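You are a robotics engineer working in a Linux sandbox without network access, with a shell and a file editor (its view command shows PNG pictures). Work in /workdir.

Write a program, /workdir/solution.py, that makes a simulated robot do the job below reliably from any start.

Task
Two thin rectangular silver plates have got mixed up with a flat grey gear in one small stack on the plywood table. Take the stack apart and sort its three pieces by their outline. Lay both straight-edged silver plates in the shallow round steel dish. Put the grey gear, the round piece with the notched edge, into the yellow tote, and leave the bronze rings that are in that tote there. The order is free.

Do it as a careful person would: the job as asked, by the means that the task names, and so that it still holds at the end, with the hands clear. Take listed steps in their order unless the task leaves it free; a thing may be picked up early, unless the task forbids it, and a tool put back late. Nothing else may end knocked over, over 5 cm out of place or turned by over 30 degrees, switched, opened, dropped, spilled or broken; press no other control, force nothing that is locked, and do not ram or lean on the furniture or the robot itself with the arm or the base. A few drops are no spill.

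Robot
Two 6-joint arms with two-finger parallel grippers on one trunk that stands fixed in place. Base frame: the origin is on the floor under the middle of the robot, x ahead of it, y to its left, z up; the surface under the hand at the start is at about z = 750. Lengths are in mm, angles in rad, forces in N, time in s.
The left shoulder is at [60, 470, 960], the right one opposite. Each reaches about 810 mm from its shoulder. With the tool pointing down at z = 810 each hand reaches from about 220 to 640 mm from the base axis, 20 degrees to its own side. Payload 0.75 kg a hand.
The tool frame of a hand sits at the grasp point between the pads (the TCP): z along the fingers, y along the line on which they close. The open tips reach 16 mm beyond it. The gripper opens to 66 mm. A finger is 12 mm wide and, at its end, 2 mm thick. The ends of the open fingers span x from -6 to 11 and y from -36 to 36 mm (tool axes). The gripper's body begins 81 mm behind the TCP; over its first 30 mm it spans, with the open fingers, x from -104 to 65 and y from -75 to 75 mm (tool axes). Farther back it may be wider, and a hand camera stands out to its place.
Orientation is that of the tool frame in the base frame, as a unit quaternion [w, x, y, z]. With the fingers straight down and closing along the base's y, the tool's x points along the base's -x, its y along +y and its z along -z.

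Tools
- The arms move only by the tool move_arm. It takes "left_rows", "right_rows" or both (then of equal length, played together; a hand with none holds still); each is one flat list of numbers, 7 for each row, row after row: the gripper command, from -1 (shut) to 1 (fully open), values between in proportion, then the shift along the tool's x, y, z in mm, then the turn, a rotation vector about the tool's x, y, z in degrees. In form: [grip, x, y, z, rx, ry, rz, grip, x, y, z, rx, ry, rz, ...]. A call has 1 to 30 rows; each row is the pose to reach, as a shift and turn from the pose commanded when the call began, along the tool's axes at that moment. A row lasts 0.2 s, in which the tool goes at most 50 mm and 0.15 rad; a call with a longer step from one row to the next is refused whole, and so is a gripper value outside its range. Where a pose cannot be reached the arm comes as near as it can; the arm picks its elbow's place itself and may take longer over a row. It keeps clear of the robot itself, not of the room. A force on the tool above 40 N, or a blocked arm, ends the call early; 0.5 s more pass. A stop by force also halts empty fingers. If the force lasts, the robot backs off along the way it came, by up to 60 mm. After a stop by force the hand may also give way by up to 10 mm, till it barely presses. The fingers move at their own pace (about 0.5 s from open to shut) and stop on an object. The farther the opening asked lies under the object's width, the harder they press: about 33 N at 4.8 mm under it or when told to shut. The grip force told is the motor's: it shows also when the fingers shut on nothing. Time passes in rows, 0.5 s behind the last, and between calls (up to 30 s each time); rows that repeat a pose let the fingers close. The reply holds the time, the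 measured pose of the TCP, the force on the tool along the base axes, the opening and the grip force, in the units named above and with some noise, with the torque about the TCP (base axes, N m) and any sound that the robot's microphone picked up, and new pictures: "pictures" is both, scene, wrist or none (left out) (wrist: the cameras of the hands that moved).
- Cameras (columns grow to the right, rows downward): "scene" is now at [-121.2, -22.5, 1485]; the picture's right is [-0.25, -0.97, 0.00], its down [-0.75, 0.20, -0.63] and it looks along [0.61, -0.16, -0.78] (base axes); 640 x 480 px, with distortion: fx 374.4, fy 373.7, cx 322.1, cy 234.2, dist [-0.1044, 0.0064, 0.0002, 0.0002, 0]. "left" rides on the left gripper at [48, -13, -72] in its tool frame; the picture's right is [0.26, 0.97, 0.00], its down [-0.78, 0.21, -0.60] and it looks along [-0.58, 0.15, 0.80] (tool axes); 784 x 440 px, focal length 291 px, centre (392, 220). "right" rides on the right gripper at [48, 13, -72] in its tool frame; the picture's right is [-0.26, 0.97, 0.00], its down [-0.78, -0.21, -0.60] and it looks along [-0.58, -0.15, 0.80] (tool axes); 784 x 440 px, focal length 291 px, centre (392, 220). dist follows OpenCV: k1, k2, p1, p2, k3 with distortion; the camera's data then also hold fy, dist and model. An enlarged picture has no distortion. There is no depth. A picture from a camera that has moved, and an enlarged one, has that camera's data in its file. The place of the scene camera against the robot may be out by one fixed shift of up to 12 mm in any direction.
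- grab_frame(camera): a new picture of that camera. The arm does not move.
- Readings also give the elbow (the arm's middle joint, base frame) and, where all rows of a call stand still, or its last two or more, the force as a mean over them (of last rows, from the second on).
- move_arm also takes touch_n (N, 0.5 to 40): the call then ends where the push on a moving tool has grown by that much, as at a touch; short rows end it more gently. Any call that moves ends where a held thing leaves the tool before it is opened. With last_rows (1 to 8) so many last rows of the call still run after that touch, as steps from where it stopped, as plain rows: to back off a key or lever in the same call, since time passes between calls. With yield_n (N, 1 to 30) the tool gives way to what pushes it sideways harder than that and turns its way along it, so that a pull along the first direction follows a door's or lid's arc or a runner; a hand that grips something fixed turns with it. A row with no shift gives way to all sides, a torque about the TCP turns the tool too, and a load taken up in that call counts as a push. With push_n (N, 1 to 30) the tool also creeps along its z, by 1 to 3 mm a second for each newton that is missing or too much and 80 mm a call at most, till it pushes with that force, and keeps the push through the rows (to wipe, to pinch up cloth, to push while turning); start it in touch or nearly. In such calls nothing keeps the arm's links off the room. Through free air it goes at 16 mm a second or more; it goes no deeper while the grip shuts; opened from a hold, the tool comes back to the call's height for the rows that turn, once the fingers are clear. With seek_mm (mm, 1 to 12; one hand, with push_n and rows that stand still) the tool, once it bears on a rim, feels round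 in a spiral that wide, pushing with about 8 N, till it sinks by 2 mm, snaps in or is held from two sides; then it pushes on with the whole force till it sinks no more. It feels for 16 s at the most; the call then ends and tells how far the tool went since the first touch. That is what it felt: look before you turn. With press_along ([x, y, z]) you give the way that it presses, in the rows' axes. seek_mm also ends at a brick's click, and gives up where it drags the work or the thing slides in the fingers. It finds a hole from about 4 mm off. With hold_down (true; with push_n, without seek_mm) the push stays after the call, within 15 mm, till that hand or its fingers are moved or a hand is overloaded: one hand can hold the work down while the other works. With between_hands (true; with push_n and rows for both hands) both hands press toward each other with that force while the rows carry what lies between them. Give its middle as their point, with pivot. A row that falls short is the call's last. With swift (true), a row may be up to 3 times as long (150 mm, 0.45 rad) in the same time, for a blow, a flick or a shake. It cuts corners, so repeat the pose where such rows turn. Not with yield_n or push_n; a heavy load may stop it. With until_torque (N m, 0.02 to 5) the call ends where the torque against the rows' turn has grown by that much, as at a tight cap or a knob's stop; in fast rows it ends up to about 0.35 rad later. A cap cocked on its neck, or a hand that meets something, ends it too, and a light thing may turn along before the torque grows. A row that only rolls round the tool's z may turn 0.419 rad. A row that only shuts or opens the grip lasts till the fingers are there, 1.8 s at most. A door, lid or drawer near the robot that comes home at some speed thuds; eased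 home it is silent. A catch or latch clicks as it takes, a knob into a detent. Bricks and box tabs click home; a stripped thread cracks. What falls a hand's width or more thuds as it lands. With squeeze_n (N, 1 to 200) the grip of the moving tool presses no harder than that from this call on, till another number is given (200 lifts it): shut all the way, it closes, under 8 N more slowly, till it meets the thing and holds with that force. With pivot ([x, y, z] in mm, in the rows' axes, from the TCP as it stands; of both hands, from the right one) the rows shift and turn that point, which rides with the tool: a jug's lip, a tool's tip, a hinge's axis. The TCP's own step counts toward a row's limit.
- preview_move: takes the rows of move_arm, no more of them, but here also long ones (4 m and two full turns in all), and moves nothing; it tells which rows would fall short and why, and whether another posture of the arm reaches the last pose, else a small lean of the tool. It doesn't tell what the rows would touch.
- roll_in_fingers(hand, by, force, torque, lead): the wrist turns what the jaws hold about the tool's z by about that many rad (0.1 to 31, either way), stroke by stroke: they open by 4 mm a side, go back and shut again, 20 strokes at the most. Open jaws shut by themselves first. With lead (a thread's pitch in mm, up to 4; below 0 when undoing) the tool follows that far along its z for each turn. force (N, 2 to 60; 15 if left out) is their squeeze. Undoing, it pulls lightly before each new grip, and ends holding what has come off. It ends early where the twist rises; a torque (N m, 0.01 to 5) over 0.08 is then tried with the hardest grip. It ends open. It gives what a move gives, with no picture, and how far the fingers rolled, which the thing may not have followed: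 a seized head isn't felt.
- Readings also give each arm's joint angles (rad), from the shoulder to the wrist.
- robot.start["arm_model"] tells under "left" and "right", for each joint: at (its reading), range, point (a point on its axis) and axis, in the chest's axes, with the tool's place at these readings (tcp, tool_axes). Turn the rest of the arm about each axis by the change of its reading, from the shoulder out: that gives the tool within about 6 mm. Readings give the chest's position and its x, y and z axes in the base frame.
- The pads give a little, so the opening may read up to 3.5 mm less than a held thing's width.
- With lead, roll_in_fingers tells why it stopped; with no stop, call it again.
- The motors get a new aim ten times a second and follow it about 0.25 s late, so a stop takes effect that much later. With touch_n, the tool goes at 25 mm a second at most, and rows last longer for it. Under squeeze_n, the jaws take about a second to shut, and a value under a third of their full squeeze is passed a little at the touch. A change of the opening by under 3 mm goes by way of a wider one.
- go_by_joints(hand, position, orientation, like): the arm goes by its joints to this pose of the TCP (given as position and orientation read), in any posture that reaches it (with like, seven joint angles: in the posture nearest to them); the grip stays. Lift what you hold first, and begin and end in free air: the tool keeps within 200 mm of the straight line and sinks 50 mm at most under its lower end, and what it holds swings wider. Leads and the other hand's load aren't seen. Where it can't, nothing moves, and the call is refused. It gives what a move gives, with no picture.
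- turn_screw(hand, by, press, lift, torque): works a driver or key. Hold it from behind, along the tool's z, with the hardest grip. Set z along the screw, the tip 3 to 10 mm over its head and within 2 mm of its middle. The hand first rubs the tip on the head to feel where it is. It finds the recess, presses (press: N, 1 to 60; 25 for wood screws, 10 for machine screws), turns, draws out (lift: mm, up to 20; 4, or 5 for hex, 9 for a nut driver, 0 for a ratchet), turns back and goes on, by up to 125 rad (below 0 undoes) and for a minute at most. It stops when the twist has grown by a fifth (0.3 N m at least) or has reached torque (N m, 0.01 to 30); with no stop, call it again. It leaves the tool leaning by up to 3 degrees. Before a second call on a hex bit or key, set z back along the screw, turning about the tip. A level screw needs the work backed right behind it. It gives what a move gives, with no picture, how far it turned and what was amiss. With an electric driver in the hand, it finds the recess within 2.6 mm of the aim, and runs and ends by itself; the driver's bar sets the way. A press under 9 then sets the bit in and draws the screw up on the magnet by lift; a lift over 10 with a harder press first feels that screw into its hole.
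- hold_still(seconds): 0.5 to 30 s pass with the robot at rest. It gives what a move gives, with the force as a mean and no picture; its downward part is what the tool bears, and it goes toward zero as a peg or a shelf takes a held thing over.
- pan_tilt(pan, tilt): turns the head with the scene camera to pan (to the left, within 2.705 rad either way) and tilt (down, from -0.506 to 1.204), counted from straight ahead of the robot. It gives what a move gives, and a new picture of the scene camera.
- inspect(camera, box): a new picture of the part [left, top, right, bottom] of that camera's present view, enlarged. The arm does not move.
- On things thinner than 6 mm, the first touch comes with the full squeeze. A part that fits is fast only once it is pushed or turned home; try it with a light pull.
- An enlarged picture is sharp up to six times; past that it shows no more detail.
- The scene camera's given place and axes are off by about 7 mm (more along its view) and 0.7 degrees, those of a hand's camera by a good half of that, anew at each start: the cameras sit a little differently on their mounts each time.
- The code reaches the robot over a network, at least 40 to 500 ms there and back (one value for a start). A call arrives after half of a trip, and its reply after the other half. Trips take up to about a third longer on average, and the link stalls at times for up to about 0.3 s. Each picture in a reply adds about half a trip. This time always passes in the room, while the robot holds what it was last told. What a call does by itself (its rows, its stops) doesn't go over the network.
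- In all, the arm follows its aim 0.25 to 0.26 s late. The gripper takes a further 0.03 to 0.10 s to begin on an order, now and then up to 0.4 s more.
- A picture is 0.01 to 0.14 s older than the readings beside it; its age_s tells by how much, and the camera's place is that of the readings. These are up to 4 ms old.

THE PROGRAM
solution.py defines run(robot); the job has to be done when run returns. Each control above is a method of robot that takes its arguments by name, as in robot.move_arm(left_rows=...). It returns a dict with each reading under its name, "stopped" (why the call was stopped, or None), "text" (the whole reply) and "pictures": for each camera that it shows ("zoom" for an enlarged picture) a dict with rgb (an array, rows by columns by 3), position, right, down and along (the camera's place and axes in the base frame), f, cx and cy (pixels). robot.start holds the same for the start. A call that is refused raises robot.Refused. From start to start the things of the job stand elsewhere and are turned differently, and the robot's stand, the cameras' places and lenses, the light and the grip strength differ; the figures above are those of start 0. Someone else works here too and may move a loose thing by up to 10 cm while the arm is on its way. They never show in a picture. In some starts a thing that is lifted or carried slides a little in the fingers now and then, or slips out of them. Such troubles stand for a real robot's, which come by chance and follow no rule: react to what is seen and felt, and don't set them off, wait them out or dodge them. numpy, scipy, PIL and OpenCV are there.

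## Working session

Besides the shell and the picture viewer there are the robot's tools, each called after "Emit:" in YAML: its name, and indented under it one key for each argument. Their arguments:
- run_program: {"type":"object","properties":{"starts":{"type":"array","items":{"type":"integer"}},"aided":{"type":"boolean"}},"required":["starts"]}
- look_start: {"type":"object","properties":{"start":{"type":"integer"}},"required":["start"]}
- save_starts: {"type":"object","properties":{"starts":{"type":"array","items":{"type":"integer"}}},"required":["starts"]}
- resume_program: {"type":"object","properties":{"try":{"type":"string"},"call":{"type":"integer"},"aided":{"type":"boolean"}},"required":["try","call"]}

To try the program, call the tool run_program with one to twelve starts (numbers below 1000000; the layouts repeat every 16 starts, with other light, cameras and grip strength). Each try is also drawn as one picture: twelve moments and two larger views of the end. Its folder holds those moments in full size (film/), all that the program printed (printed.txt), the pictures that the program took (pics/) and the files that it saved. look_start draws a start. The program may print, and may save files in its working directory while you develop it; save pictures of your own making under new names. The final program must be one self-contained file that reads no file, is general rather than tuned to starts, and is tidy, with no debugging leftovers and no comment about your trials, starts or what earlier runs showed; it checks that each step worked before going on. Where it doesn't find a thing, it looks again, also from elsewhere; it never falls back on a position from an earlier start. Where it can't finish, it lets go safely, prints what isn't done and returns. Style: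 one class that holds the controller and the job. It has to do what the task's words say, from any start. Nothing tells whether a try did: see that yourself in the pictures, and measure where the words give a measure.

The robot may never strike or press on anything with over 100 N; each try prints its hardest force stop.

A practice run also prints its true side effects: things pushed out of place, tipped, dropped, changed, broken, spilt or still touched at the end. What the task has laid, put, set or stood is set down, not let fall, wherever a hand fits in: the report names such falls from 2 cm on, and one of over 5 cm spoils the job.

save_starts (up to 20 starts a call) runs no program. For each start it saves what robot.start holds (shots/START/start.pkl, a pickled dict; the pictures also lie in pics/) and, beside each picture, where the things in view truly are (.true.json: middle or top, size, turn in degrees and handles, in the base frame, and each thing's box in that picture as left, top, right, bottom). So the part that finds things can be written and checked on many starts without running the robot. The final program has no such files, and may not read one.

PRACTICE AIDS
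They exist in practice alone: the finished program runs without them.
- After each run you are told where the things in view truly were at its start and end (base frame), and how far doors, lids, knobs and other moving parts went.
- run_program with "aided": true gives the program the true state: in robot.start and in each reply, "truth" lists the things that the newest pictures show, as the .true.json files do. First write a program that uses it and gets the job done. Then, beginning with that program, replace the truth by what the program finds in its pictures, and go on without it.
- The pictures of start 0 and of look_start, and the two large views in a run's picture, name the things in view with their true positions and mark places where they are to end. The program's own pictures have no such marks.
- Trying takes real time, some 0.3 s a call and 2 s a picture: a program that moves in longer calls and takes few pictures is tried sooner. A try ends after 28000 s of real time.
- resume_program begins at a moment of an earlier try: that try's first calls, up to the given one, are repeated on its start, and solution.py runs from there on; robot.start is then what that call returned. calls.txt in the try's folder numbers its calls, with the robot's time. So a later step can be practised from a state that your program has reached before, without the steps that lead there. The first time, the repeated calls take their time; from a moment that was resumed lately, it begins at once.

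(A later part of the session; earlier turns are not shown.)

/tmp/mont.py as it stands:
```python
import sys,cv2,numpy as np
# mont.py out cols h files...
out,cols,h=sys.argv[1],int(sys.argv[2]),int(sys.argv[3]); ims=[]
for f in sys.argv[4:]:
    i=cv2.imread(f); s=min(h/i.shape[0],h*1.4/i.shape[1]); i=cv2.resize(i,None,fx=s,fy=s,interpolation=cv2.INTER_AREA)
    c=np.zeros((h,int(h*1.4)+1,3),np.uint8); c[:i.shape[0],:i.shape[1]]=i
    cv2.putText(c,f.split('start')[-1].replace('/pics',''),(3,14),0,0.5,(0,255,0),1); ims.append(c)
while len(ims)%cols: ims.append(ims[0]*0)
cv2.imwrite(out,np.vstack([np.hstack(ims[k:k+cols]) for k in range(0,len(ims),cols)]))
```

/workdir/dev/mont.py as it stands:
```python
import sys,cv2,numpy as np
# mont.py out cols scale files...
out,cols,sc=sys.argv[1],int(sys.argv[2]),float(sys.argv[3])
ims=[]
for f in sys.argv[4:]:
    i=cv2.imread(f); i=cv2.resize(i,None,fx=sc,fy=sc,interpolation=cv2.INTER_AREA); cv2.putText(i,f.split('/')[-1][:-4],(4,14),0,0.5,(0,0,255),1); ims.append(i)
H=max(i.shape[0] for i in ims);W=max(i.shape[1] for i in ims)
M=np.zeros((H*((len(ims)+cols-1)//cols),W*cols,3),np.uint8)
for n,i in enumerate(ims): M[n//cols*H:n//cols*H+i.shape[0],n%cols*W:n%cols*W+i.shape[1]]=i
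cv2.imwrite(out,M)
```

Emit:
run_program:
  starts: [232,233,234,235,236,237,238,239,240,241,242,243]

```text
start 232: the program ran to its end; ended at 263 s after 158 calls; force stops 0; side effects: none; picture: runs/070_start232/film.png
truly, at the start (base frame, mm): lot plate middle [290.0, 50.0, 769.0], turned 0.0 degrees; steel parts dish middle [415.0, 164.0, 771.0], turned 85.0 degrees; spur gear middle [290.0, 50.0, 761.0], turned 0.0 degrees; odd parts tote middle [565.0, -97.0, 775.0], turned -46.0 degrees; lot plate middle [290.0, 50.0, 752.0], turned 0.0 degrees; coil bobbin middle [550.0, 280.0, 768.0], turned 0.0 degrees; bronze bush middle [503.0, -116.0, 760.0], turned -26.0 degrees; bronze bush middle [541.0, -72.0, 760.0], turned -69.0 degrees; bronze bush middle [549.0, -160.0, 760.0], turned -60.0 degrees; bronze bush middle [585.0, -35.0, 760.0], turned -23.0 degrees; bronze bush middle [589.0, -123.0, 760.0], turned -52.0 degrees; bronze bush middle [626.0, -81.0, 760.0], turned -61.0 degrees; brake motor middle [835.0, 348.0, 849.0], turned -179.0 degrees; brake motor middle [837.0, 244.0, 849.0], turned -179.0 degrees
truly, at the end (base frame, mm): lot plate middle [423.0, 191.0, 766.0], turned -17.0 degrees; steel parts dish middle [415.0, 164.0, 771.0], turned 86.0 degrees; spur gear middle [544.0, -116.0, 760.0], turned 53.0 degrees; odd parts tote middle [565.0, -97.0, 775.0], turned -47.0 degrees; lot plate middle [412.0, 142.0, 766.0], turned -14.0 degrees; coil bobbin middle [550.0, 280.0, 768.0], turned 0.0 degrees
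Trying again: the plate slipped out of the fingers
Trying again: the plate slipped out of the fingers
The plate fell into the dish; it is taken up to be laid down properly.
Done: all three pieces are sorted.

start 233: the program ran to its end; ended at 213 s after 120 calls; force stops 0; side effects: none; picture: runs/070_start233/film.png
truly, at the start (base frame, mm): lot plate middle [290.0, 100.0, 769.0], turned 0.0 degrees; steel parts dish middle [574.0, 156.0, 771.0], turned -133.0 degrees; spur gear middle [290.0, 100.0, 761.0], turned 0.0 degrees; odd parts tote middle [446.0, -87.0, 775.0], turned 78.0 degrees; lot plate middle [290.0, 100.0, 752.0], turned 0.0 degrees; bronze bush middle [384.0, -105.0, 760.0], turned 102.0 degrees; bronze bush middle [399.0, -46.0, 760.0], turned 63.0 degrees; bronze bush middle [439.0, -121.0, 760.0], turned 55.0 degrees; bronze bush middle [454.0, -52.0, 760.0], turned 72.0 degrees; bronze bush middle [497.0, -128.0, 760.0], turned 98.0 degrees; bronze bush middle [507.0, -64.0, 760.0], turned 65.0 degrees; coil bobbin middle [550.0, 330.0, 768.0], turned 0.0 degrees
truly, at the end (base frame, mm): lot plate middle [577.0, 180.0, 766.0], turned -12.0 degrees; steel parts dish middle [574.0, 157.0, 771.0], turned -132.0 degrees; spur gear middle [418.0, -85.0, 760.0], turned -15.0 degrees; odd parts tote middle [446.0, -85.0, 775.0], turned 78.0 degrees; lot plate middle [573.0, 133.0, 766.0], turned -13.0 degrees; coil bobbin middle [550.0, 330.0, 768.0], turned 0.0 degrees
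Trying again: the plate is not where it was
Done: all three pieces are sorted.

start 234: the program ran to its end; ended at 233 s after 125 calls; force stops 0; side effects: none; picture: runs/070_start234/film.png
truly, at the start (base frame, mm): lot plate middle [340.0, -50.0, 769.0], turned 0.0 degrees; steel parts dish middle [351.0, 86.0, 771.0], turned 163.0 degrees; spur gear middle [340.0, -50.0, 761.0], turned 0.0 degrees; odd parts tote middle [482.0, -248.0, 775.0], turned -124.0 degrees; lot plate middle [340.0, -50.0, 752.0], turned 0.0 degrees; bronze bush middle [417.0, -247.0, 760.0], turned -137.0 degrees; bronze bush middle [450.0, -192.0, 760.0], turned -104.0 degrees; coil bobbin middle [600.0, 180.0, 768.0], turned 0.0 degrees; bronze bush middle [462.0, -277.0, 760.0], turned -129.0 degrees; bronze bush middle [501.0, -219.0, 760.0], turned -147.0 degrees; bronze bush middle [511.0, -304.0, 760.0], turned -139.0 degrees; bronze bush middle [547.0, -254.0, 760.0], turned -100.0 degrees
truly, at the end (base frame, mm): lot plate middle [324.0, 92.0, 766.0], turned 74.0 degrees; steel parts dish middle [347.0, 84.0, 771.0], turned 161.0 degrees; spur gear middle [505.0, -260.0, 760.0], turned 54.0 degrees; odd parts tote middle [482.0, -248.0, 775.0], turned -124.0 degrees; lot plate middle [367.0, 82.0, 766.0], turned 76.0 degrees; bronze bush middle [417.0, -247.0, 760.0], turned -137.0 degrees; bronze bush middle [462.0, -277.0, 760.0], turned -129.0 degrees; bronze bush middle [511.0, -304.0, 760.0], turned -139.0 degrees; bronze bush middle [450.0, -192.0, 760.0], turned -104.0 degrees; bronze bush middle [501.0, -219.0, 760.0], turned -147.0 degrees
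Trying again: the gear slipped out of the fingers
Done: all three pieces are sorted.

start 235: the program ran to its end; ended at 187 s after 113 calls; force stops 0; side effects: none; picture: runs/070_start235/film.png
truly, at the start (base frame, mm): lot plate middle [290.0, 0.0, 769.0], turned 0.0 degrees; steel parts dish middle [393.0, 171.0, 771.0], turned 58.0 degrees; spur gear middle [290.0, 0.0, 761.0], turned 0.0 degrees; odd parts tote middle [402.0, -192.0, 775.0], turned 98.0 degrees; lot plate middle [290.0, 0.0, 752.0], turned 0.0 degrees; bronze bush middle [344.0, -169.0, 760.0], turned 83.0 degrees; bronze bush middle [349.0, -230.0, 760.0], turned 121.0 degrees; bronze bush middle [398.0, -157.0, 760.0], turned 92.0 degrees; bronze bush middle [407.0, -226.0, 760.0], turned 75.0 degrees; bronze bush middle [452.0, -150.0, 760.0], turned 84.0 degrees; bronze bush middle [463.0, -213.0, 760.0], turned 118.0 degrees; coil bobbin middle [550.0, 230.0, 768.0], turned 0.0 degrees
truly, at the end (base frame, mm): lot plate middle [381.0, 142.0, 766.0], turned -22.0 degrees; steel parts dish middle [393.0, 171.0, 771.0], turned 57.0 degrees; spur gear middle [433.0, -185.0, 760.0], turned 85.0 degrees; odd parts tote middle [402.0, -192.0, 775.0], turned 98.0 degrees; lot plate middle [401.0, 189.0, 766.0], turned -24.0 degrees; bronze bush middle [349.0, -230.0, 760.0], turned 121.0 degrees; bronze bush middle [407.0, -226.0, 760.0], turned 75.0 degrees; bronze bush middle [344.0, -169.0, 760.0], turned 83.0 degrees; bronze bush middle [463.0, -213.0, 760.0], turned 118.0 degrees; bronze bush middle [398.0, -157.0, 760.0], turned 92.0 degrees
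Done: all three pieces are sorted.

start 236: the program ran to its end; ended at 190 s after 108 calls; force stops 0; side effects: none; picture: runs/070_start236/film.png
truly, at the start (base frame, mm): lot plate middle [340.0, 50.0, 769.0], turned 0.0 degrees; steel parts dish middle [516.0, 142.0, 771.0], turned 82.0 degrees; spur gear middle [340.0, 50.0, 761.0], turned 0.0 degrees; odd parts tote middle [452.0, -123.0, 775.0], turned -17.0 degrees; lot plate middle [340.0, 50.0, 752.0], turned 0.0 degrees; bronze bush middle [407.0, -170.0, 760.0], turned 3.0 degrees; bronze bush middle [419.0, -113.0, 760.0], turned -40.0 degrees; bronze bush middle [439.0, -59.0, 760.0], turned 7.0 degrees; bronze bush middle [470.0, -186.0, 760.0], turned -30.0 degrees; bronze bush middle [486.0, -133.0, 760.0], turned -23.0 degrees; bronze bush middle [497.0, -79.0, 760.0], turned -32.0 degrees; coil bobbin middle [600.0, 280.0, 768.0], turned 0.0 degrees
truly, at the end (base frame, mm): lot plate middle [519.0, 161.0, 766.0], turned -15.0 degrees; steel parts dish middle [516.0, 140.0, 771.0], turned 82.0 degrees; spur gear middle [459.0, -102.0, 760.0], turned -2.0 degrees; odd parts tote middle [452.0, -123.0, 775.0], turned -17.0 degrees; lot plate middle [510.0, 116.0, 766.0], turned -12.0 degrees; bronze bush middle [407.0, -170.0, 760.0], turned 3.0 degrees; bronze bush middle [470.0, -186.0, 760.0], turned -30.0 degrees
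Done: all three pieces are sorted.

start 237: the program ran to its end; ended at 220 s after 109 calls; force stops 0; side effects: none; picture: runs/070_start237/film.png
truly, at the start (base frame, mm): lot plate middle [290.0, -50.0, 769.0], turned 0.0 degrees; steel parts dish middle [371.0, 108.0, 771.0], turned 90.0 degrees; spur gear middle [290.0, -50.0, 761.0], turned 0.0 degrees; odd parts tote middle [519.0, -139.0, 775.0], turned 110.0 degrees; lot plate middle [290.0, -50.0, 752.0], turned 0.0 degrees; bronze bush middle [457.0, -129.0, 760.0], turned 95.0 degrees; coil bobbin middle [550.0, 180.0, 768.0], turned 0.0 degrees; bronze bush middle [476.0, -187.0, 760.0], turned 134.0 degrees; bronze bush middle [507.0, -106.0, 760.0], turned 104.0 degrees; bronze bush middle [531.0, -172.0, 760.0], turned 87.0 degrees; bronze bush middle [559.0, -87.0, 760.0], turned 97.0 degrees; bronze bush middle [584.0, -147.0, 760.0], turned 130.0 degrees
truly, at the end (base frame, mm): lot plate middle [354.0, 87.0, 766.0], turned -21.0 degrees; steel parts dish middle [371.0, 108.0, 771.0], turned 89.0 degrees; spur gear middle [494.0, -149.0, 760.0], turned 34.0 degrees; odd parts tote middle [519.0, -139.0, 775.0], turned 110.0 degrees; lot plate middle [380.0, 131.0, 766.0], turned -21.0 degrees; bronze bush middle [476.0, -187.0, 760.0], turned 134.0 degrees
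Done: all three pieces are sorted.

start 238: the program ran to its end; ended at 181 s after 108 calls; force stops 0; side effects: none; picture: runs/070_start238/film.png
truly, at the start (base frame, mm): lot plate middle [290.0, 0.0, 769.0], turned 0.0 degrees; steel parts dish middle [357.0, 205.0, 771.0], turned -4.0 degrees; spur gear middle [290.0, 0.0, 761.0], turned 0.0 degrees; odd parts tote middle [453.0, -145.0, 775.0], turned -110.0 degrees; lot plate middle [290.0, 0.0, 752.0], turned 0.0 degrees; bronze bush middle [409.0, -98.0, 760.0], turned -90.0 degrees; bronze bush middle [389.0, -159.0, 760.0], turned -123.0 degrees; bronze bush middle [465.0, -112.0, 760.0], turned -133.0 degrees; bronze bush middle [441.0, -178.0, 760.0], turned -116.0 degrees; bronze bush middle [517.0, -136.0, 760.0], turned -87.0 degrees; bronze bush middle [494.0, -193.0, 760.0], turned -125.0 degrees; coil bobbin middle [550.0, 230.0, 768.0], turned 0.0 degrees
truly, at the end (base frame, mm): lot plate middle [339.0, 195.0, 766.0], turned -60.0 degrees; steel parts dish middle [357.0, 205.0, 771.0], turned -4.0 degrees; spur gear middle [479.0, -149.0, 760.0], turned 69.0 degrees; odd parts tote middle [451.0, -144.0, 775.0], turned -110.0 degrees; lot plate middle [375.0, 213.0, 766.0], turned -66.0 degrees; bronze bush middle [388.0, -158.0, 760.0], turned -123.0 degrees; bronze bush middle [439.0, -178.0, 760.0], turned -116.0 degrees
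Done: all three pieces are sorted.

start 239: the program ran to its end; ended at 187 s after 109 calls; force stops 0; side effects: none; picture: runs/070_start239/film.png
truly, at the start (base frame, mm): lot plate middle [340.0, 50.0, 769.0], turned 0.0 degrees; steel parts dish middle [474.0, 257.0, 771.0], turned -78.0 degrees; spur gear middle [340.0, 50.0, 761.0], turned 0.0 degrees; odd parts tote middle [589.0, -147.0, 775.0], turned -84.0 degrees; lot plate middle [340.0, 50.0, 752.0], turned 0.0 degrees; bronze bush middle [528.0, -124.0, 760.0], turned -64.0 degrees; bronze bush middle [538.0, -187.0, 760.0], turned -98.0 degrees; bronze bush middle [586.0, -112.0, 760.0], turned -107.0 degrees; bronze bush middle [592.0, -182.0, 760.0], turned -90.0 degrees; bronze bush middle [643.0, -111.0, 760.0], turned -61.0 degrees; bronze bush middle [647.0, -172.0, 760.0], turned -99.0 degrees
truly, at the end (base frame, mm): lot plate middle [468.0, 234.0, 766.0], turned -12.0 degrees; steel parts dish middle [474.0, 257.0, 771.0], turned -77.0 degrees; spur gear middle [570.0, -145.0, 760.0], turned 8.0 degrees; odd parts tote middle [589.0, -147.0, 775.0], turned -85.0 degrees; lot plate middle [478.0, 278.0, 766.0], turned -13.0 degrees
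Done: all three pieces are sorted.

start 240: the program ran to its end; ended at 171 s after 104 calls; force stops 0; side effects: none; picture: runs/070_start240/film.png
truly, at the start (base frame, mm): lot plate middle [290.0, -50.0, 769.0], turned 0.0 degrees; steel parts dish middle [430.0, 30.0, 771.0], turned 0.0 degrees; spur gear middle [290.0, -50.0, 761.0], turned 0.0 degrees; odd parts tote middle [498.0, -182.0, 775.0], turned -147.0 degrees; lot plate middle [290.0, -50.0, 752.0], turned 0.0 degrees; coil bobbin middle [550.0, 180.0, 768.0], turned 0.0 degrees; bronze bush middle [490.0, -117.0, 760.0], turned -127.0 degrees; bronze bush middle [438.0, -156.0, 760.0], turned -160.0 degrees; bronze bush middle [468.0, -201.0, 760.0], turned -152.0 degrees; bronze bush middle [503.0, -245.0, 760.0], turned -162.0 degrees; bronze bush middle [527.0, -163.0, 760.0], turned -170.0 degrees; bronze bush middle [555.0, -213.0, 760.0], turned -123.0 degrees
truly, at the end (base frame, mm): lot plate middle [411.0, 18.0, 766.0], turned -62.0 degrees; steel parts dish middle [430.0, 30.0, 771.0], turned 0.0 degrees; spur gear middle [505.0, -199.0, 760.0], turned 31.0 degrees; odd parts tote middle [496.0, -178.0, 775.0], turned -147.0 degrees; lot plate middle [447.0, 41.0, 766.0], turned -65.0 degrees; bronze bush middle [501.0, -241.0, 760.0], turned -162.0 degrees; bronze bush middle [466.0, -198.0, 760.0], turned -152.0 degrees; bronze bush middle [436.0, -152.0, 760.0], turned -160.0 degrees
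Done: all three pieces are sorted.

start 241: the program ran to its end; ended at 199 s after 110 calls; force stops 0; side effects: none; picture: runs/070_start241/film.png
truly, at the start (base frame, mm): lot plate middle [290.0, 50.0, 769.0], turned 0.0 degrees; steel parts dish middle [407.0, 230.0, 771.0], turned 22.0 degrees; spur gear middle [290.0, 50.0, 761.0], turned 0.0 degrees; odd parts tote middle [430.0, -169.0, 775.0], turned 13.0 degrees; lot plate middle [290.0, 50.0, 752.0], turned 0.0 degrees; bronze bush middle [388.0, -120.0, 760.0], turned 36.0 degrees; bronze bush middle [448.0, -109.0, 760.0], turned -2.0 degrees; bronze bush middle [396.0, -177.0, 760.0], turned -10.0 degrees; bronze bush middle [465.0, -161.0, 760.0], turned 7.0 degrees; bronze bush middle [414.0, -232.0, 760.0], turned 33.0 degrees; bronze bush middle [476.0, -215.0, 760.0], turned 0.0 degrees; coil bobbin middle [550.0, 280.0, 768.0], turned 0.0 degrees
truly, at the end (base frame, mm): lot plate middle [400.0, 207.0, 766.0], turned -10.0 degrees; steel parts dish middle [407.0, 230.0, 771.0], turned 21.0 degrees; spur gear middle [427.0, -144.0, 760.0], turned 13.0 degrees; odd parts tote middle [430.0, -170.0, 775.0], turned 13.0 degrees; lot plate middle [412.0, 253.0, 766.0], turned -13.0 degrees; bronze bush middle [414.0, -233.0, 760.0], turned 33.0 degrees; bronze bush middle [396.0, -178.0, 760.0], turned -10.0 degrees; bronze bush middle [477.0, -216.0, 760.0], turned 0.0 degrees; coil bobbin middle [550.0, 280.0, 768.0], turned 0.0 degrees; bronze bush middle [388.0, -121.0, 760.0], turned 36.0 degrees
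Done: all three pieces are sorted.

start 242: the program ran to its end; ended at 249 s after 141 calls; force stops 0; side effects: none; picture: runs/070_start242/film.png
truly, at the start (base frame, mm): lot plate middle [340.0, 50.0, 769.0], turned 0.0 degrees; steel parts dish middle [448.0, 232.0, 771.0], turned 58.0 degrees; spur gear middle [340.0, 50.0, 761.0], turned 0.0 degrees; odd parts tote middle [576.0, -73.0, 775.0], turned 114.0 degrees; lot plate middle [340.0, 50.0, 752.0], turned 0.0 degrees; bronze bush middle [513.0, -67.0, 760.0], turned 99.0 degrees; bronze bush middle [536.0, -124.0, 760.0], turned 137.0 degrees; bronze bush middle [562.0, -41.0, 760.0], turned 108.0 degrees; bronze bush middle [590.0, -105.0, 760.0], turned 91.0 degrees; bronze bush middle [612.0, -19.0, 760.0], turned 101.0 degrees; bronze bush middle [641.0, -76.0, 760.0], turned 134.0 degrees
truly, at the end (base frame, mm): lot plate middle [454.0, 254.0, 766.0], turned -17.0 degrees; steel parts dish middle [448.0, 232.0, 771.0], turned 57.0 degrees; spur gear middle [554.0, -83.0, 760.0], turned 29.0 degrees; odd parts tote middle [576.0, -73.0, 775.0], turned 114.0 degrees; lot plate middle [441.0, 211.0, 766.0], turned -19.0 degrees
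Trying again: the gear slipped out of the fingers
Trying again: the plate is not where it was
Done: all three pieces are sorted.

start 243: the program ran to its end; ended at 226 s after 133 calls; force stops 1, the hardest at 40 N; side effects: none; picture: runs/070_start243/film.png
truly, at the start (base frame, mm): lot plate middle [290.0, 50.0, 769.0], turned 0.0 degrees; steel parts dish middle [353.0, 234.0, 771.0], turned -40.0 degrees; spur gear middle [290.0, 50.0, 761.0], turned 0.0 degrees; odd parts tote middle [560.0, -20.0, 775.0], turned 144.0 degrees; lot plate middle [290.0, 50.0, 752.0], turned 0.0 degrees; bronze bush middle [503.0, -47.0, 760.0], turned 129.0 degrees; bronze bush middle [551.0, -84.0, 760.0], turned 168.0 degrees; bronze bush middle [531.0, 1.0, 760.0], turned 139.0 degrees; bronze bush middle [588.0, -40.0, 760.0], turned 121.0 degrees; bronze bush middle [563.0, 45.0, 760.0], turned 131.0 degrees; coil bobbin middle [550.0, 280.0, 768.0], turned 0.0 degrees; bronze bush middle [618.0, 10.0, 760.0], turned 164.0 degrees
truly, at the end (base frame, mm): lot plate middle [346.0, 210.0, 766.0], turned -12.0 degrees; steel parts dish middle [352.0, 233.0, 771.0], turned -38.0 degrees; spur gear middle [545.0, -45.0, 760.0], turned 57.0 degrees; odd parts tote middle [560.0, -20.0, 775.0], turned 144.0 degrees; lot plate middle [358.0, 255.0, 766.0], turned 167.0 degrees; coil bobbin middle [550.0, 280.0, 768.0], turned 0.0 degrees
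Trying again: stopped in row 1 (left hand): the force on the tool passed its limit at 40 N (the readings are from after the stop); the commanded pose is now the measured one
Done: all three pieces are sorted.
```

View /workdir/runs/070_start232/film.png

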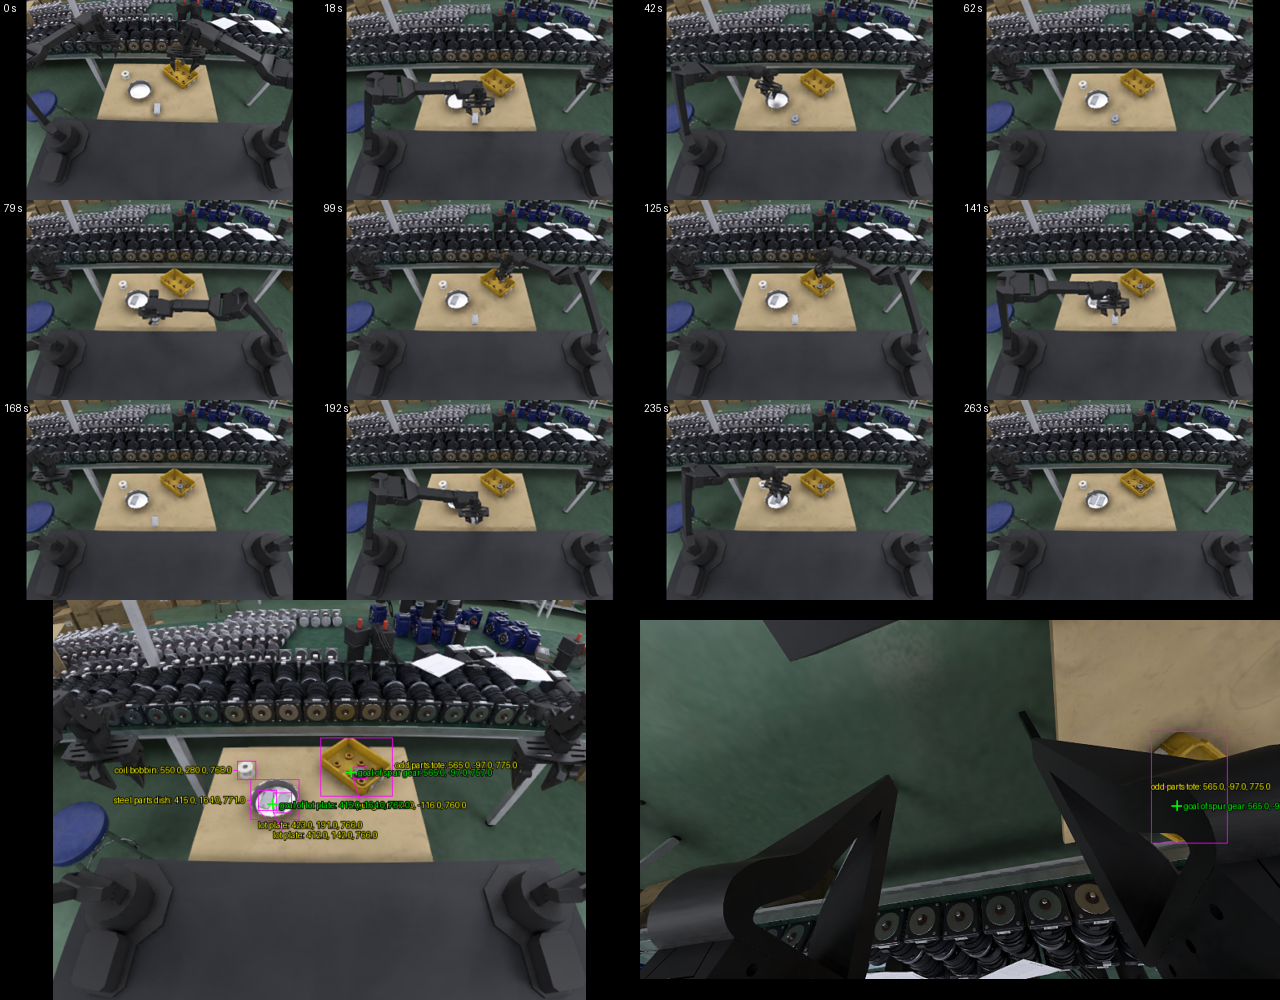

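```bash
cd /workdir && cp solution.py solution_final_v5.py && grep -an "stop" runs/070_start243/calls.txt | head; head -5 runs/070_start243/calls.txt; ls runs/070_start243 runs/070_start243/pics | head -80; cat runs/070_start243/printed.txt
```

```text
1 0.8 s go_by_joints
2 3.7 s move_arm
3 4.5 s go_by_joints
4 8.3 s move_arm
5 9.6 s pan_tilt
runs/070_start243:
calls.txt
film
film.png
pics
printed.txt
solution.py

runs/070_start243/pics:
000_left.json
000_left.png
000_right.json
000_right.png
000_scene.json
000_scene.png
006_scene.json
006_scene.png
007_zoom.json
007_zoom.png
008_zoom.json
008_zoom.png
009_zoom.json
009_zoom.png
010_zoom.json
010_zoom.png
011_zoom.json
011_zoom.png
014_zoom.json
014_zoom.png
015_zoom.json
015_zoom.png
017_zoom.json
017_zoom.png
020_zoom.json
020_zoom.png
025_zoom.json
025_zoom.png
029_zoom.json
029_zoom.png
030_left.json
030_left.png
032_left.json
032_left.png
044_zoom.json
044_zoom.png
047_scene.json
047_scene.png
048_zoom.json
048_zoom.png
049_zoom.json
049_zoom.png
050_zoom.json
050_zoom.png
051_zoom.json
051_zoom.png
052_zoom.json
052_zoom.png
055_zoom.json
055_zoom.png
056_zoom.json
056_zoom.png
058_zoom.json
058_zoom.png
061_zoom.json
061_zoom.png
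066_zoom.json
066_zoom.png
072_zoom.json
072_zoom.png
073_right.json
073_right.png
076_zoom.json
076_zoom.png
077_right.json
077_right.png
079_right.json
079_right.png
091_zoom.json
091_zoom.png
094_scene.json
Trying again: stopped in row 1 (left hand): the force on the tool passed its limit at 40 N (the readings are from after the stop); the commanded pose is now the measured one
Done: all three pieces are sorted.
```

```bash
cd /workdir && sed -n 90,120p runs/070_start243/calls.txt | tr '\n' ';'; ls runs/070_start243/pics | grep png | tail -22 | tr '\n' ' '
```

```text
90 150.7 s move_arm;91 151.5 s go_by_joints;92 153.7 s move_arm;93 157.8 s move_arm;94 158.9 s pan_tilt;95 159.1 s inspect;96 159.7 s inspect;97 160.4 s inspect;98 161.3 s inspect;99 161.8 s inspect;100 169.0 s move_arm;101 172.7 s move_arm;102 172.8 s inspect;103 175.8 s move_arm;104 175.9 s inspect;105 178.4 s move_arm;106 178.5 s inspect;107 180.7 s move_arm;108 181.8 s move_arm;109 183.8 s move_arm;110 186.8 s move_arm;111 187.0 s inspect;112 190.0 s move_arm;113 196.7 s move_arm;114 199.7 s move_arm;115 199.8 s inspect;116 200.0 s grab_frame;117 203.5 s move_arm;118 203.6 s grab_frame;119 206.7 s move_arm;120 207.8 s move_arm;102_zoom.png 104_zoom.png 106_zoom.png 116_scene.png 117_zoom.png 118_zoom.png 119_zoom.png 120_zoom.png 121_zoom.png 125_zoom.png 127_zoom.png 130_zoom.png 135_zoom.png 140_zoom.png 141_left.png 144_left.png 154_zoom.png 156_scene.png 157_zoom.png 158_zoom.png 159_zoom.png 160_zoom.png 
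```

Emit:
run_program:
  starts: [244,245,246,247,248,249,250,251,252,253,254,255]

```text
start 244: the program ran to its end; ended at 398 s after 230 calls; force stops 0; side effects: none; picture: runs/071_start244/film.png
truly, at the start (base frame, mm): lot plate middle [290.0, 50.0, 769.0], turned 0.0 degrees; steel parts dish middle [382.0, 265.0, 771.0], turned -169.0 degrees; spur gear middle [290.0, 50.0, 761.0], turned 0.0 degrees; odd parts tote middle [370.0, -117.0, 775.0], turned -163.0 degrees; lot plate middle [290.0, 50.0, 752.0], turned 0.0 degrees; coil bobbin middle [550.0, 280.0, 768.0], turned 0.0 degrees; bronze bush middle [320.0, -75.0, 760.0], turned -176.0 degrees; bronze bush middle [380.0, -53.0, 760.0], turned -143.0 degrees; bronze bush middle [336.0, -127.0, 760.0], turned -168.0 degrees; bronze bush middle [403.0, -107.0, 760.0], turned 175.0 degrees; bronze bush middle [357.0, -178.0, 760.0], turned -178.0 degrees; bronze bush middle [416.0, -162.0, 760.0], turned -139.0 degrees
truly, at the end (base frame, mm): lot plate middle [381.0, 244.0, 766.0], turned -13.0 degrees; steel parts dish middle [383.0, 266.0, 771.0], turned -169.0 degrees; spur gear middle [368.0, -93.0, 760.0], turned 29.0 degrees; odd parts tote middle [372.0, -118.0, 775.0], turned -163.0 degrees; lot plate middle [389.0, 287.0, 766.0], turned -14.0 degrees; bronze bush middle [358.0, -179.0, 760.0], turned -178.0 degrees; bronze bush middle [337.0, -128.0, 760.0], turned -168.0 degrees; bronze bush middle [417.0, -163.0, 760.0], turned -139.0 degrees; coil bobbin middle [550.0, 280.0, 768.0], turned 0.0 degrees
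Trying again: the plate slipped out of the fingers
Trying again: the plate slipped out of the fingers
Trying again: the plate slipped out of the fingers
Trying again: the plate is not where it was
Trying again: a finger came down on something at the plate
Done: all three pieces are sorted.

start 245: the program ran to its end; ended at 228 s after 130 calls; force stops 0; side effects: none; picture: runs/071_start245/film.png
truly, at the start (base frame, mm): lot plate middle [290.0, 50.0, 769.0], turned 0.0 degrees; steel parts dish middle [460.0, 137.0, 771.0], turned -105.0 degrees; spur gear middle [290.0, 50.0, 761.0], turned 0.0 degrees; odd parts tote middle [566.0, -89.0, 775.0], turned -54.0 degrees; lot plate middle [290.0, 50.0, 752.0], turned 0.0 degrees; coil bobbin middle [550.0, 280.0, 768.0], turned 0.0 degrees; bronze bush middle [502.0, -100.0, 760.0], turned -34.0 degrees; bronze bush middle [542.0, -150.0, 760.0], turned -67.0 degrees; bronze bush middle [545.0, -61.0, 760.0], turned -77.0 degrees; bronze bush middle [594.0, -31.0, 760.0], turned -30.0 degrees; bronze bush middle [587.0, -118.0, 760.0], turned -60.0 degrees; bronze bush middle [628.0, -81.0, 760.0], turned -69.0 degrees
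truly, at the end (base frame, mm): lot plate middle [453.0, 110.0, 766.0], turned -9.0 degrees; steel parts dish middle [460.0, 137.0, 771.0], turned -104.0 degrees; spur gear middle [550.0, -102.0, 760.0], turned 36.0 degrees; odd parts tote middle [566.0, -89.0, 775.0], turned -54.0 degrees; lot plate middle [466.0, 157.0, 766.0], turned -12.0 degrees; coil bobbin middle [550.0, 280.0, 768.0], turned 0.0 degrees
Trying again: the plate is not where it was
Done: all three pieces are sorted.

start 246: the program ran to its end; ended at 193 s after 114 calls; force stops 0; side effects: none; picture: runs/071_start246/film.png
truly, at the start (base frame, mm): lot plate middle [340.0, -50.0, 769.0], turned 0.0 degrees; steel parts dish middle [440.0, 95.0, 771.0], turned 123.0 degrees; spur gear middle [340.0, -50.0, 761.0], turned 0.0 degrees; odd parts tote middle [442.0, -244.0, 775.0], turned -163.0 degrees; lot plate middle [340.0, -50.0, 752.0], turned 0.0 degrees; bronze bush middle [392.0, -202.0, 760.0], turned -176.0 degrees; bronze bush middle [408.0, -254.0, 760.0], turned -169.0 degrees; coil bobbin middle [600.0, 180.0, 768.0], turned 0.0 degrees; bronze bush middle [453.0, -180.0, 760.0], turned -143.0 degrees; bronze bush middle [429.0, -305.0, 760.0], turned -178.0 degrees; bronze bush middle [475.0, -234.0, 760.0], turned 174.0 degrees; bronze bush middle [488.0, -290.0, 760.0], turned -139.0 degrees
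truly, at the end (base frame, mm): lot plate middle [436.0, 69.0, 766.0], turned -11.0 degrees; steel parts dish middle [440.0, 95.0, 771.0], turned 122.0 degrees; spur gear middle [436.0, -220.0, 760.0], turned 20.0 degrees; odd parts tote middle [442.0, -244.0, 775.0], turned -163.0 degrees; lot plate middle [445.0, 113.0, 766.0], turned -20.0 degrees; bronze bush middle [429.0, -305.0, 760.0], turned -178.0 degrees; bronze bush middle [408.0, -254.0, 760.0], turned -169.0 degrees; bronze bush middle [392.0, -202.0, 760.0], turned -176.0 degrees; bronze bush middle [488.0, -290.0, 760.0], turned -139.0 degrees; bronze bush middle [475.0, -234.0, 760.0], turned 174.0 degrees; bronze bush middle [453.0, -180.0, 760.0], turned -143.0 degrees
Done: all three pieces are sorted.

start 247: the program ran to its end; ended at 187 s after 114 calls; force stops 0; side effects: none; picture: runs/071_start247/film.png
truly, at the start (base frame, mm): lot plate middle [290.0, -50.0, 769.0], turned 0.0 degrees; steel parts dish middle [347.0, 113.0, 771.0], turned -150.0 degrees; spur gear middle [290.0, -50.0, 761.0], turned 0.0 degrees; odd parts tote middle [570.0, -205.0, 775.0], turned -29.0 degrees; lot plate middle [290.0, -50.0, 752.0], turned 0.0 degrees; bronze bush middle [517.0, -242.0, 760.0], turned -9.0 degrees; bronze bush middle [540.0, -188.0, 760.0], turned -52.0 degrees; bronze bush middle [571.0, -140.0, 760.0], turned -5.0 degrees; bronze bush middle [574.0, -270.0, 760.0], turned -42.0 degrees; bronze bush middle [601.0, -222.0, 760.0], turned -34.0 degrees; coil bobbin middle [550.0, 180.0, 768.0], turned 0.0 degrees; bronze bush middle [623.0, -171.0, 760.0], turned -44.0 degrees
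truly, at the end (base frame, mm): lot plate middle [355.0, 129.0, 766.0], turned -14.0 degrees; steel parts dish middle [347.0, 112.0, 771.0], turned -151.0 degrees; spur gear middle [582.0, -186.0, 760.0], turned -12.0 degrees; odd parts tote middle [570.0, -205.0, 775.0], turned -29.0 degrees; lot plate middle [343.0, 83.0, 766.0], turned -14.0 degrees; bronze bush middle [517.0, -242.0, 760.0], turned -9.0 degrees
Done: all three pieces are sorted.

start 248: the program ran to its end; ended at 245 s after 148 calls; force stops 0; side effects: none; picture: runs/071_start248/film.png
truly, at the start (base frame, mm): lot plate middle [290.0, 50.0, 769.0], turned 0.0 degrees; steel parts dish middle [415.0, 164.0, 771.0], turned 85.0 degrees; spur gear middle [290.0, 50.0, 761.0], turned 0.0 degrees; odd parts tote middle [565.0, -97.0, 775.0], turned -46.0 degrees; lot plate middle [290.0, 50.0, 752.0], turned 0.0 degrees; bronze bush middle [503.0, -116.0, 760.0], turned -26.0 degrees; bronze bush middle [541.0, -72.0, 760.0], turned -69.0 degrees; bronze bush middle [549.0, -160.0, 760.0], turned -60.0 degrees; coil bobbin middle [550.0, 280.0, 768.0], turned 0.0 degrees
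truly, at the end (base frame, mm): lot plate middle [407.0, 137.0, 766.0], turned -13.0 degrees; steel parts dish middle [415.0, 164.0, 771.0], turned 86.0 degrees; spur gear middle [548.0, -114.0, 760.0], turned 47.0 degrees; odd parts tote middle [565.0, -97.0, 775.0], turned -46.0 degrees; lot plate middle [421.0, 181.0, 766.0], turned -12.0 degrees; coil bobbin middle [550.0, 280.0, 768.0], turned 0.0 degrees
Trying again: the plate slipped out of the fingers
Trying again: the plate slipped out of the fingers
Done: all three pieces are sorted.

start 249: the program ran to its end; ended at 318 s after 160 calls; force stops 0; side effects: none; picture: runs/071_start249/film.png
truly, at the start (base frame, mm): lot plate middle [290.0, 100.0, 769.0], turned 0.0 degrees; steel parts dish middle [574.0, 156.0, 771.0], turned -133.0 degrees; spur gear middle [290.0, 100.0, 761.0], turned 0.0 degrees; odd parts tote middle [446.0, -87.0, 775.0], turned 78.0 degrees; lot plate middle [290.0, 100.0, 752.0], turned 0.0 degrees; bronze bush middle [384.0, -105.0, 760.0], turned 102.0 degrees; bronze bush middle [399.0, -46.0, 760.0], turned 63.0 degrees; bronze bush middle [439.0, -121.0, 760.0], turned 55.0 degrees; bronze bush middle [454.0, -52.0, 760.0], turned 72.0 degrees; coil bobbin middle [550.0, 330.0, 768.0], turned 0.0 degrees; bronze bush middle [497.0, -128.0, 760.0], turned 98.0 degrees; bronze bush middle [507.0, -64.0, 760.0], turned 65.0 degrees
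truly, at the end (base frame, mm): lot plate middle [582.0, 177.0, 766.0], turned -14.0 degrees; steel parts dish middle [574.0, 156.0, 771.0], turned -134.0 degrees; spur gear middle [473.0, -93.0, 760.0], turned -6.0 degrees; odd parts tote middle [446.0, -87.0, 775.0], turned 78.0 degrees; lot plate middle [574.0, 131.0, 766.0], turned 167.0 degrees; coil bobbin middle [550.0, 330.0, 768.0], turned 0.0 degrees
Trying again: the dish is not where it was
Trying again: the plate is not where it was
Trying again: the plate slipped out of the fingers
Done: all three pieces are sorted.

start 250: the program ran to its end; ended at 216 s after 122 calls; force stops 0; side effects: none; picture: runs/071_start250/film.png
truly, at the start (base frame, mm): lot plate middle [340.0, -50.0, 769.0], turned 0.0 degrees; steel parts dish middle [351.0, 86.0, 771.0], turned 163.0 degrees; spur gear middle [340.0, -50.0, 761.0], turned 0.0 degrees; odd parts tote middle [482.0, -248.0, 775.0], turned -124.0 degrees; lot plate middle [340.0, -50.0, 752.0], turned 0.0 degrees; bronze bush middle [417.0, -247.0, 760.0], turned -137.0 degrees; bronze bush middle [450.0, -192.0, 760.0], turned -104.0 degrees; bronze bush middle [462.0, -277.0, 760.0], turned -129.0 degrees; bronze bush middle [501.0, -219.0, 760.0], turned -147.0 degrees; bronze bush middle [511.0, -304.0, 760.0], turned -139.0 degrees; bronze bush middle [547.0, -254.0, 760.0], turned -100.0 degrees; coil bobbin middle [600.0, 180.0, 768.0], turned 0.0 degrees
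truly, at the end (base frame, mm): lot plate middle [326.0, 91.0, 766.0], turned 79.0 degrees; steel parts dish middle [350.0, 85.0, 771.0], turned 162.0 degrees; spur gear middle [503.0, -260.0, 760.0], turned 45.0 degrees; odd parts tote middle [482.0, -248.0, 775.0], turned -124.0 degrees; lot plate middle [371.0, 80.0, 766.0], turned -99.0 degrees; bronze bush middle [417.0, -247.0, 760.0], turned -137.0 degrees; bronze bush middle [462.0, -277.0, 760.0], turned -129.0 degrees; bronze bush middle [511.0, -304.0, 760.0], turned -139.0 degrees; bronze bush middle [450.0, -192.0, 760.0], turned -104.0 degrees; bronze bush middle [501.0, -219.0, 760.0], turned -147.0 degrees
Trying again: the plate is not where it was
Done: all three pieces are sorted.

start 251: the program ran to its end; ended at 193 s after 118 calls; force stops 0; side effects: none; picture: runs/071_start251/film.png
truly, at the start (base frame, mm): lot plate middle [290.0, 0.0, 769.0], turned 0.0 degrees; steel parts dish middle [393.0, 171.0, 771.0], turned 58.0 degrees; spur gear middle [290.0, 0.0, 761.0], turned 0.0 degrees; odd parts tote middle [402.0, -192.0, 775.0], turned 98.0 degrees; lot plate middle [290.0, 0.0, 752.0], turned 0.0 degrees; bronze bush middle [344.0, -169.0, 760.0], turned 83.0 degrees; bronze bush middle [398.0, -157.0, 760.0], turned 92.0 degrees; bronze bush middle [349.0, -230.0, 760.0], turned 121.0 degrees; bronze bush middle [407.0, -226.0, 760.0], turned 75.0 degrees; bronze bush middle [452.0, -150.0, 760.0], turned 84.0 degrees; bronze bush middle [463.0, -213.0, 760.0], turned 118.0 degrees; coil bobbin middle [550.0, 230.0, 768.0], turned 0.0 degrees
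truly, at the end (base frame, mm): lot plate middle [382.0, 147.0, 766.0], turned -28.0 degrees; steel parts dish middle [393.0, 171.0, 771.0], turned 58.0 degrees; spur gear middle [428.0, -185.0, 760.0], turned 10.0 degrees; odd parts tote middle [402.0, -192.0, 775.0], turned 98.0 degrees; lot plate middle [403.0, 189.0, 766.0], turned -25.0 degrees; bronze bush middle [349.0, -230.0, 760.0], turned 121.0 degrees; bronze bush middle [407.0, -226.0, 760.0], turned 75.0 degrees; bronze bush middle [344.0, -169.0, 760.0], turned 83.0 degrees; bronze bush middle [463.0, -213.0, 760.0], turned 118.0 degrees; bronze bush middle [398.0, -157.0, 760.0], turned 92.0 degrees
Trying again: the plate is not where it was
Done: all three pieces are sorted.

start 252: the program ran to its end; ended at 205 s after 121 calls; force stops 0; side effects: none; picture: runs/071_start252/film.png
truly, at the start (base frame, mm): lot plate middle [340.0, 50.0, 769.0], turned 0.0 degrees; steel parts dish middle [516.0, 142.0, 771.0], turned 82.0 degrees; spur gear middle [340.0, 50.0, 761.0], turned 0.0 degrees; odd parts tote middle [452.0, -123.0, 775.0], turned -17.0 degrees; lot plate middle [340.0, 50.0, 752.0], turned 0.0 degrees; bronze bush middle [407.0, -170.0, 760.0], turned 3.0 degrees; bronze bush middle [419.0, -113.0, 760.0], turned -40.0 degrees; bronze bush middle [439.0, -59.0, 760.0], turned 7.0 degrees; bronze bush middle [470.0, -186.0, 760.0], turned -30.0 degrees; bronze bush middle [486.0, -133.0, 760.0], turned -23.0 degrees; bronze bush middle [497.0, -79.0, 760.0], turned -32.0 degrees
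truly, at the end (base frame, mm): lot plate middle [519.0, 163.0, 766.0], turned -16.0 degrees; steel parts dish middle [516.0, 142.0, 771.0], turned 82.0 degrees; spur gear middle [459.0, -101.0, 760.0], turned -22.0 degrees; odd parts tote middle [452.0, -126.0, 775.0], turned -17.0 degrees; lot plate middle [510.0, 122.0, 766.0], turned -15.0 degrees; bronze bush middle [407.0, -173.0, 760.0], turned 3.0 degrees; bronze bush middle [470.0, -188.0, 760.0], turned -30.0 degrees
Trying again: the plate is not where it was
Done: all three pieces are sorted.

start 253: the program ran to its end; ended at 189 s after 106 calls; force stops 0; side effects: none; picture: runs/071_start253/film.png
truly, at the start (base frame, mm): lot plate middle [290.0, -50.0, 769.0], turned 0.0 degrees; steel parts dish middle [371.0, 108.0, 771.0], turned 90.0 degrees; spur gear middle [290.0, -50.0, 761.0], turned 0.0 degrees; odd parts tote middle [519.0, -139.0, 775.0], turned 110.0 degrees; lot plate middle [290.0, -50.0, 752.0], turned 0.0 degrees; bronze bush middle [476.0, -187.0, 760.0], turned 134.0 degrees; bronze bush middle [457.0, -129.0, 760.0], turned 95.0 degrees; bronze bush middle [531.0, -172.0, 760.0], turned 87.0 degrees; bronze bush middle [507.0, -106.0, 760.0], turned 104.0 degrees; bronze bush middle [584.0, -147.0, 760.0], turned 130.0 degrees; bronze bush middle [559.0, -87.0, 760.0], turned 97.0 degrees; coil bobbin middle [550.0, 180.0, 768.0], turned 0.0 degrees
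truly, at the end (base frame, mm): lot plate middle [379.0, 129.0, 766.0], turned -15.0 degrees; steel parts dish middle [371.0, 109.0, 771.0], turned 89.0 degrees; spur gear middle [493.0, -150.0, 760.0], turned 27.0 degrees; odd parts tote middle [519.0, -139.0, 775.0], turned 110.0 degrees; lot plate middle [367.0, 87.0, 766.0], turned -15.0 degrees; bronze bush middle [476.0, -187.0, 760.0], turned 134.0 degrees
Done: all three pieces are sorted.

start 254: the program ran to its end; ended at 242 s after 117 calls; force stops 0; side effects: none; picture: runs/071_start254/film.png
truly, at the start (base frame, mm): lot plate middle [290.0, 0.0, 769.0], turned 0.0 degrees; steel parts dish middle [357.0, 205.0, 771.0], turned -4.0 degrees; spur gear middle [290.0, 0.0, 761.0], turned 0.0 degrees; odd parts tote middle [453.0, -145.0, 775.0], turned -110.0 degrees; lot plate middle [290.0, 0.0, 752.0], turned 0.0 degrees; bronze bush middle [389.0, -159.0, 760.0], turned -123.0 degrees; bronze bush middle [409.0, -98.0, 760.0], turned -90.0 degrees; bronze bush middle [441.0, -178.0, 760.0], turned -116.0 degrees; bronze bush middle [465.0, -112.0, 760.0], turned -133.0 degrees; coil bobbin middle [550.0, 230.0, 768.0], turned 0.0 degrees; bronze bush middle [494.0, -193.0, 760.0], turned -125.0 degrees; bronze bush middle [517.0, -136.0, 760.0], turned -87.0 degrees
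truly, at the end (base frame, mm): lot plate middle [364.0, 226.0, 766.0], turned -15.0 degrees; steel parts dish middle [357.0, 206.0, 771.0], turned -5.0 degrees; spur gear middle [477.0, -155.0, 760.0], turned 56.0 degrees; odd parts tote middle [453.0, -145.0, 775.0], turned -110.0 degrees; lot plate middle [350.0, 182.0, 766.0], turned -23.0 degrees; bronze bush middle [389.0, -159.0, 760.0], turned -123.0 degrees; bronze bush middle [440.0, -178.0, 760.0], turned -116.0 degrees
Trying again: the plate is not where it was
Done: all three pieces are sorted.

start 255: the program ran to its end; ended at 223 s after 113 calls; force stops 0; side effects: none; picture: runs/071_start255/film.png
truly, at the start (base frame, mm): lot plate middle [340.0, 50.0, 769.0], turned 0.0 degrees; steel parts dish middle [474.0, 257.0, 771.0], turned -78.0 degrees; spur gear middle [340.0, 50.0, 761.0], turned 0.0 degrees; odd parts tote middle [589.0, -147.0, 775.0], turned -84.0 degrees; lot plate middle [340.0, 50.0, 752.0], turned 0.0 degrees; bronze bush middle [528.0, -124.0, 760.0], turned -64.0 degrees; bronze bush middle [538.0, -187.0, 760.0], turned -98.0 degrees; bronze bush middle [586.0, -112.0, 760.0], turned -107.0 degrees; bronze bush middle [592.0, -182.0, 760.0], turned -90.0 degrees; bronze bush middle [643.0, -111.0, 760.0], turned -61.0 degrees; bronze bush middle [647.0, -172.0, 760.0], turned -99.0 degrees; coil bobbin middle [600.0, 280.0, 768.0], turned 0.0 degrees
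truly, at the end (base frame, mm): lot plate middle [469.0, 236.0, 766.0], turned -14.0 degrees; steel parts dish middle [474.0, 257.0, 771.0], turned -78.0 degrees; spur gear middle [568.0, -146.0, 760.0], turned 7.0 degrees; odd parts tote middle [589.0, -146.0, 775.0], turned -85.0 degrees; lot plate middle [480.0, 279.0, 766.0], turned -12.0 degrees
Done: all three pieces are sorted.
```

```bash
cd /workdir && sed -n 76,93p runs/070_start243/calls.txt | tr '\n' ';'; python3 - <<'E'
import glob,cv2,numpy as np,os
tiles=[]
for r in sorted(glob.glob('/workdir/runs/07[01]_start*'),key=lambda r:int(r.split('start')[1])):
    pics=sorted(glob.glob(r+'/pics/*.png')); last=max(i for i,p in enumerate(pics) if p.endswith('_scene.png'))
    ims=[cv2.resize(cv2.imread(p),(190,150)) for p in pics[last+2:last+4]]
    t=np.hstack(ims); cv2.putText(t,r.split('start')[1],(4,16),0,0.55,(0,255,0),2); tiles.append(t)
cv2.imwrite('/workdir/m0.png',np.vstack([np.hstack(tiles[k:k+4]) for k in range(0,24,4)]))
E
python3 /tmp/mont.py m1.png 4 240 runs/070_start243/pics/09[89]_zoom.png runs/070_start243/pics/10[0-9]_zoom.png; cat runs/07[01]_start*/printed.txt | sort | uniq -c; grep -l slipped runs/07[01]_start*/printed.txt | wc -l
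```

```text
76 130.4 s inspect;77 131.3 s inspect;78 132.0 s inspect;79 132.8 s inspect;80 133.3 s inspect;81 138.0 s move_arm;82 138.1 s inspect;83 141.5 s move_arm;84 141.6 s inspect;85 143.6 s move_arm;86 143.8 s inspect;87 146.2 s move_arm;88 147.2 s move_arm;89 148.0 s move_arm;90 150.7 s move_arm;91 151.5 s go_by_joints;92 153.7 s move_arm;93 157.8 s move_arm;     24 Done: all three pieces are sorted.
      1 The plate fell into the dish; it is taken up to be laid down properly.
      1 Trying again: a finger came down on something at the plate
      1 Trying again: stopped in row 1 (left hand): the force on the tool passed its limit at 40 N (the readings are from after the stop); the commanded pose is now the measured one
      1 Trying again: the dish is not where it was
      2 Trying again: the gear slipped out of the fingers
      9 Trying again: the plate is not where it was
      8 Trying again: the plate slipped out of the fingers
6
```

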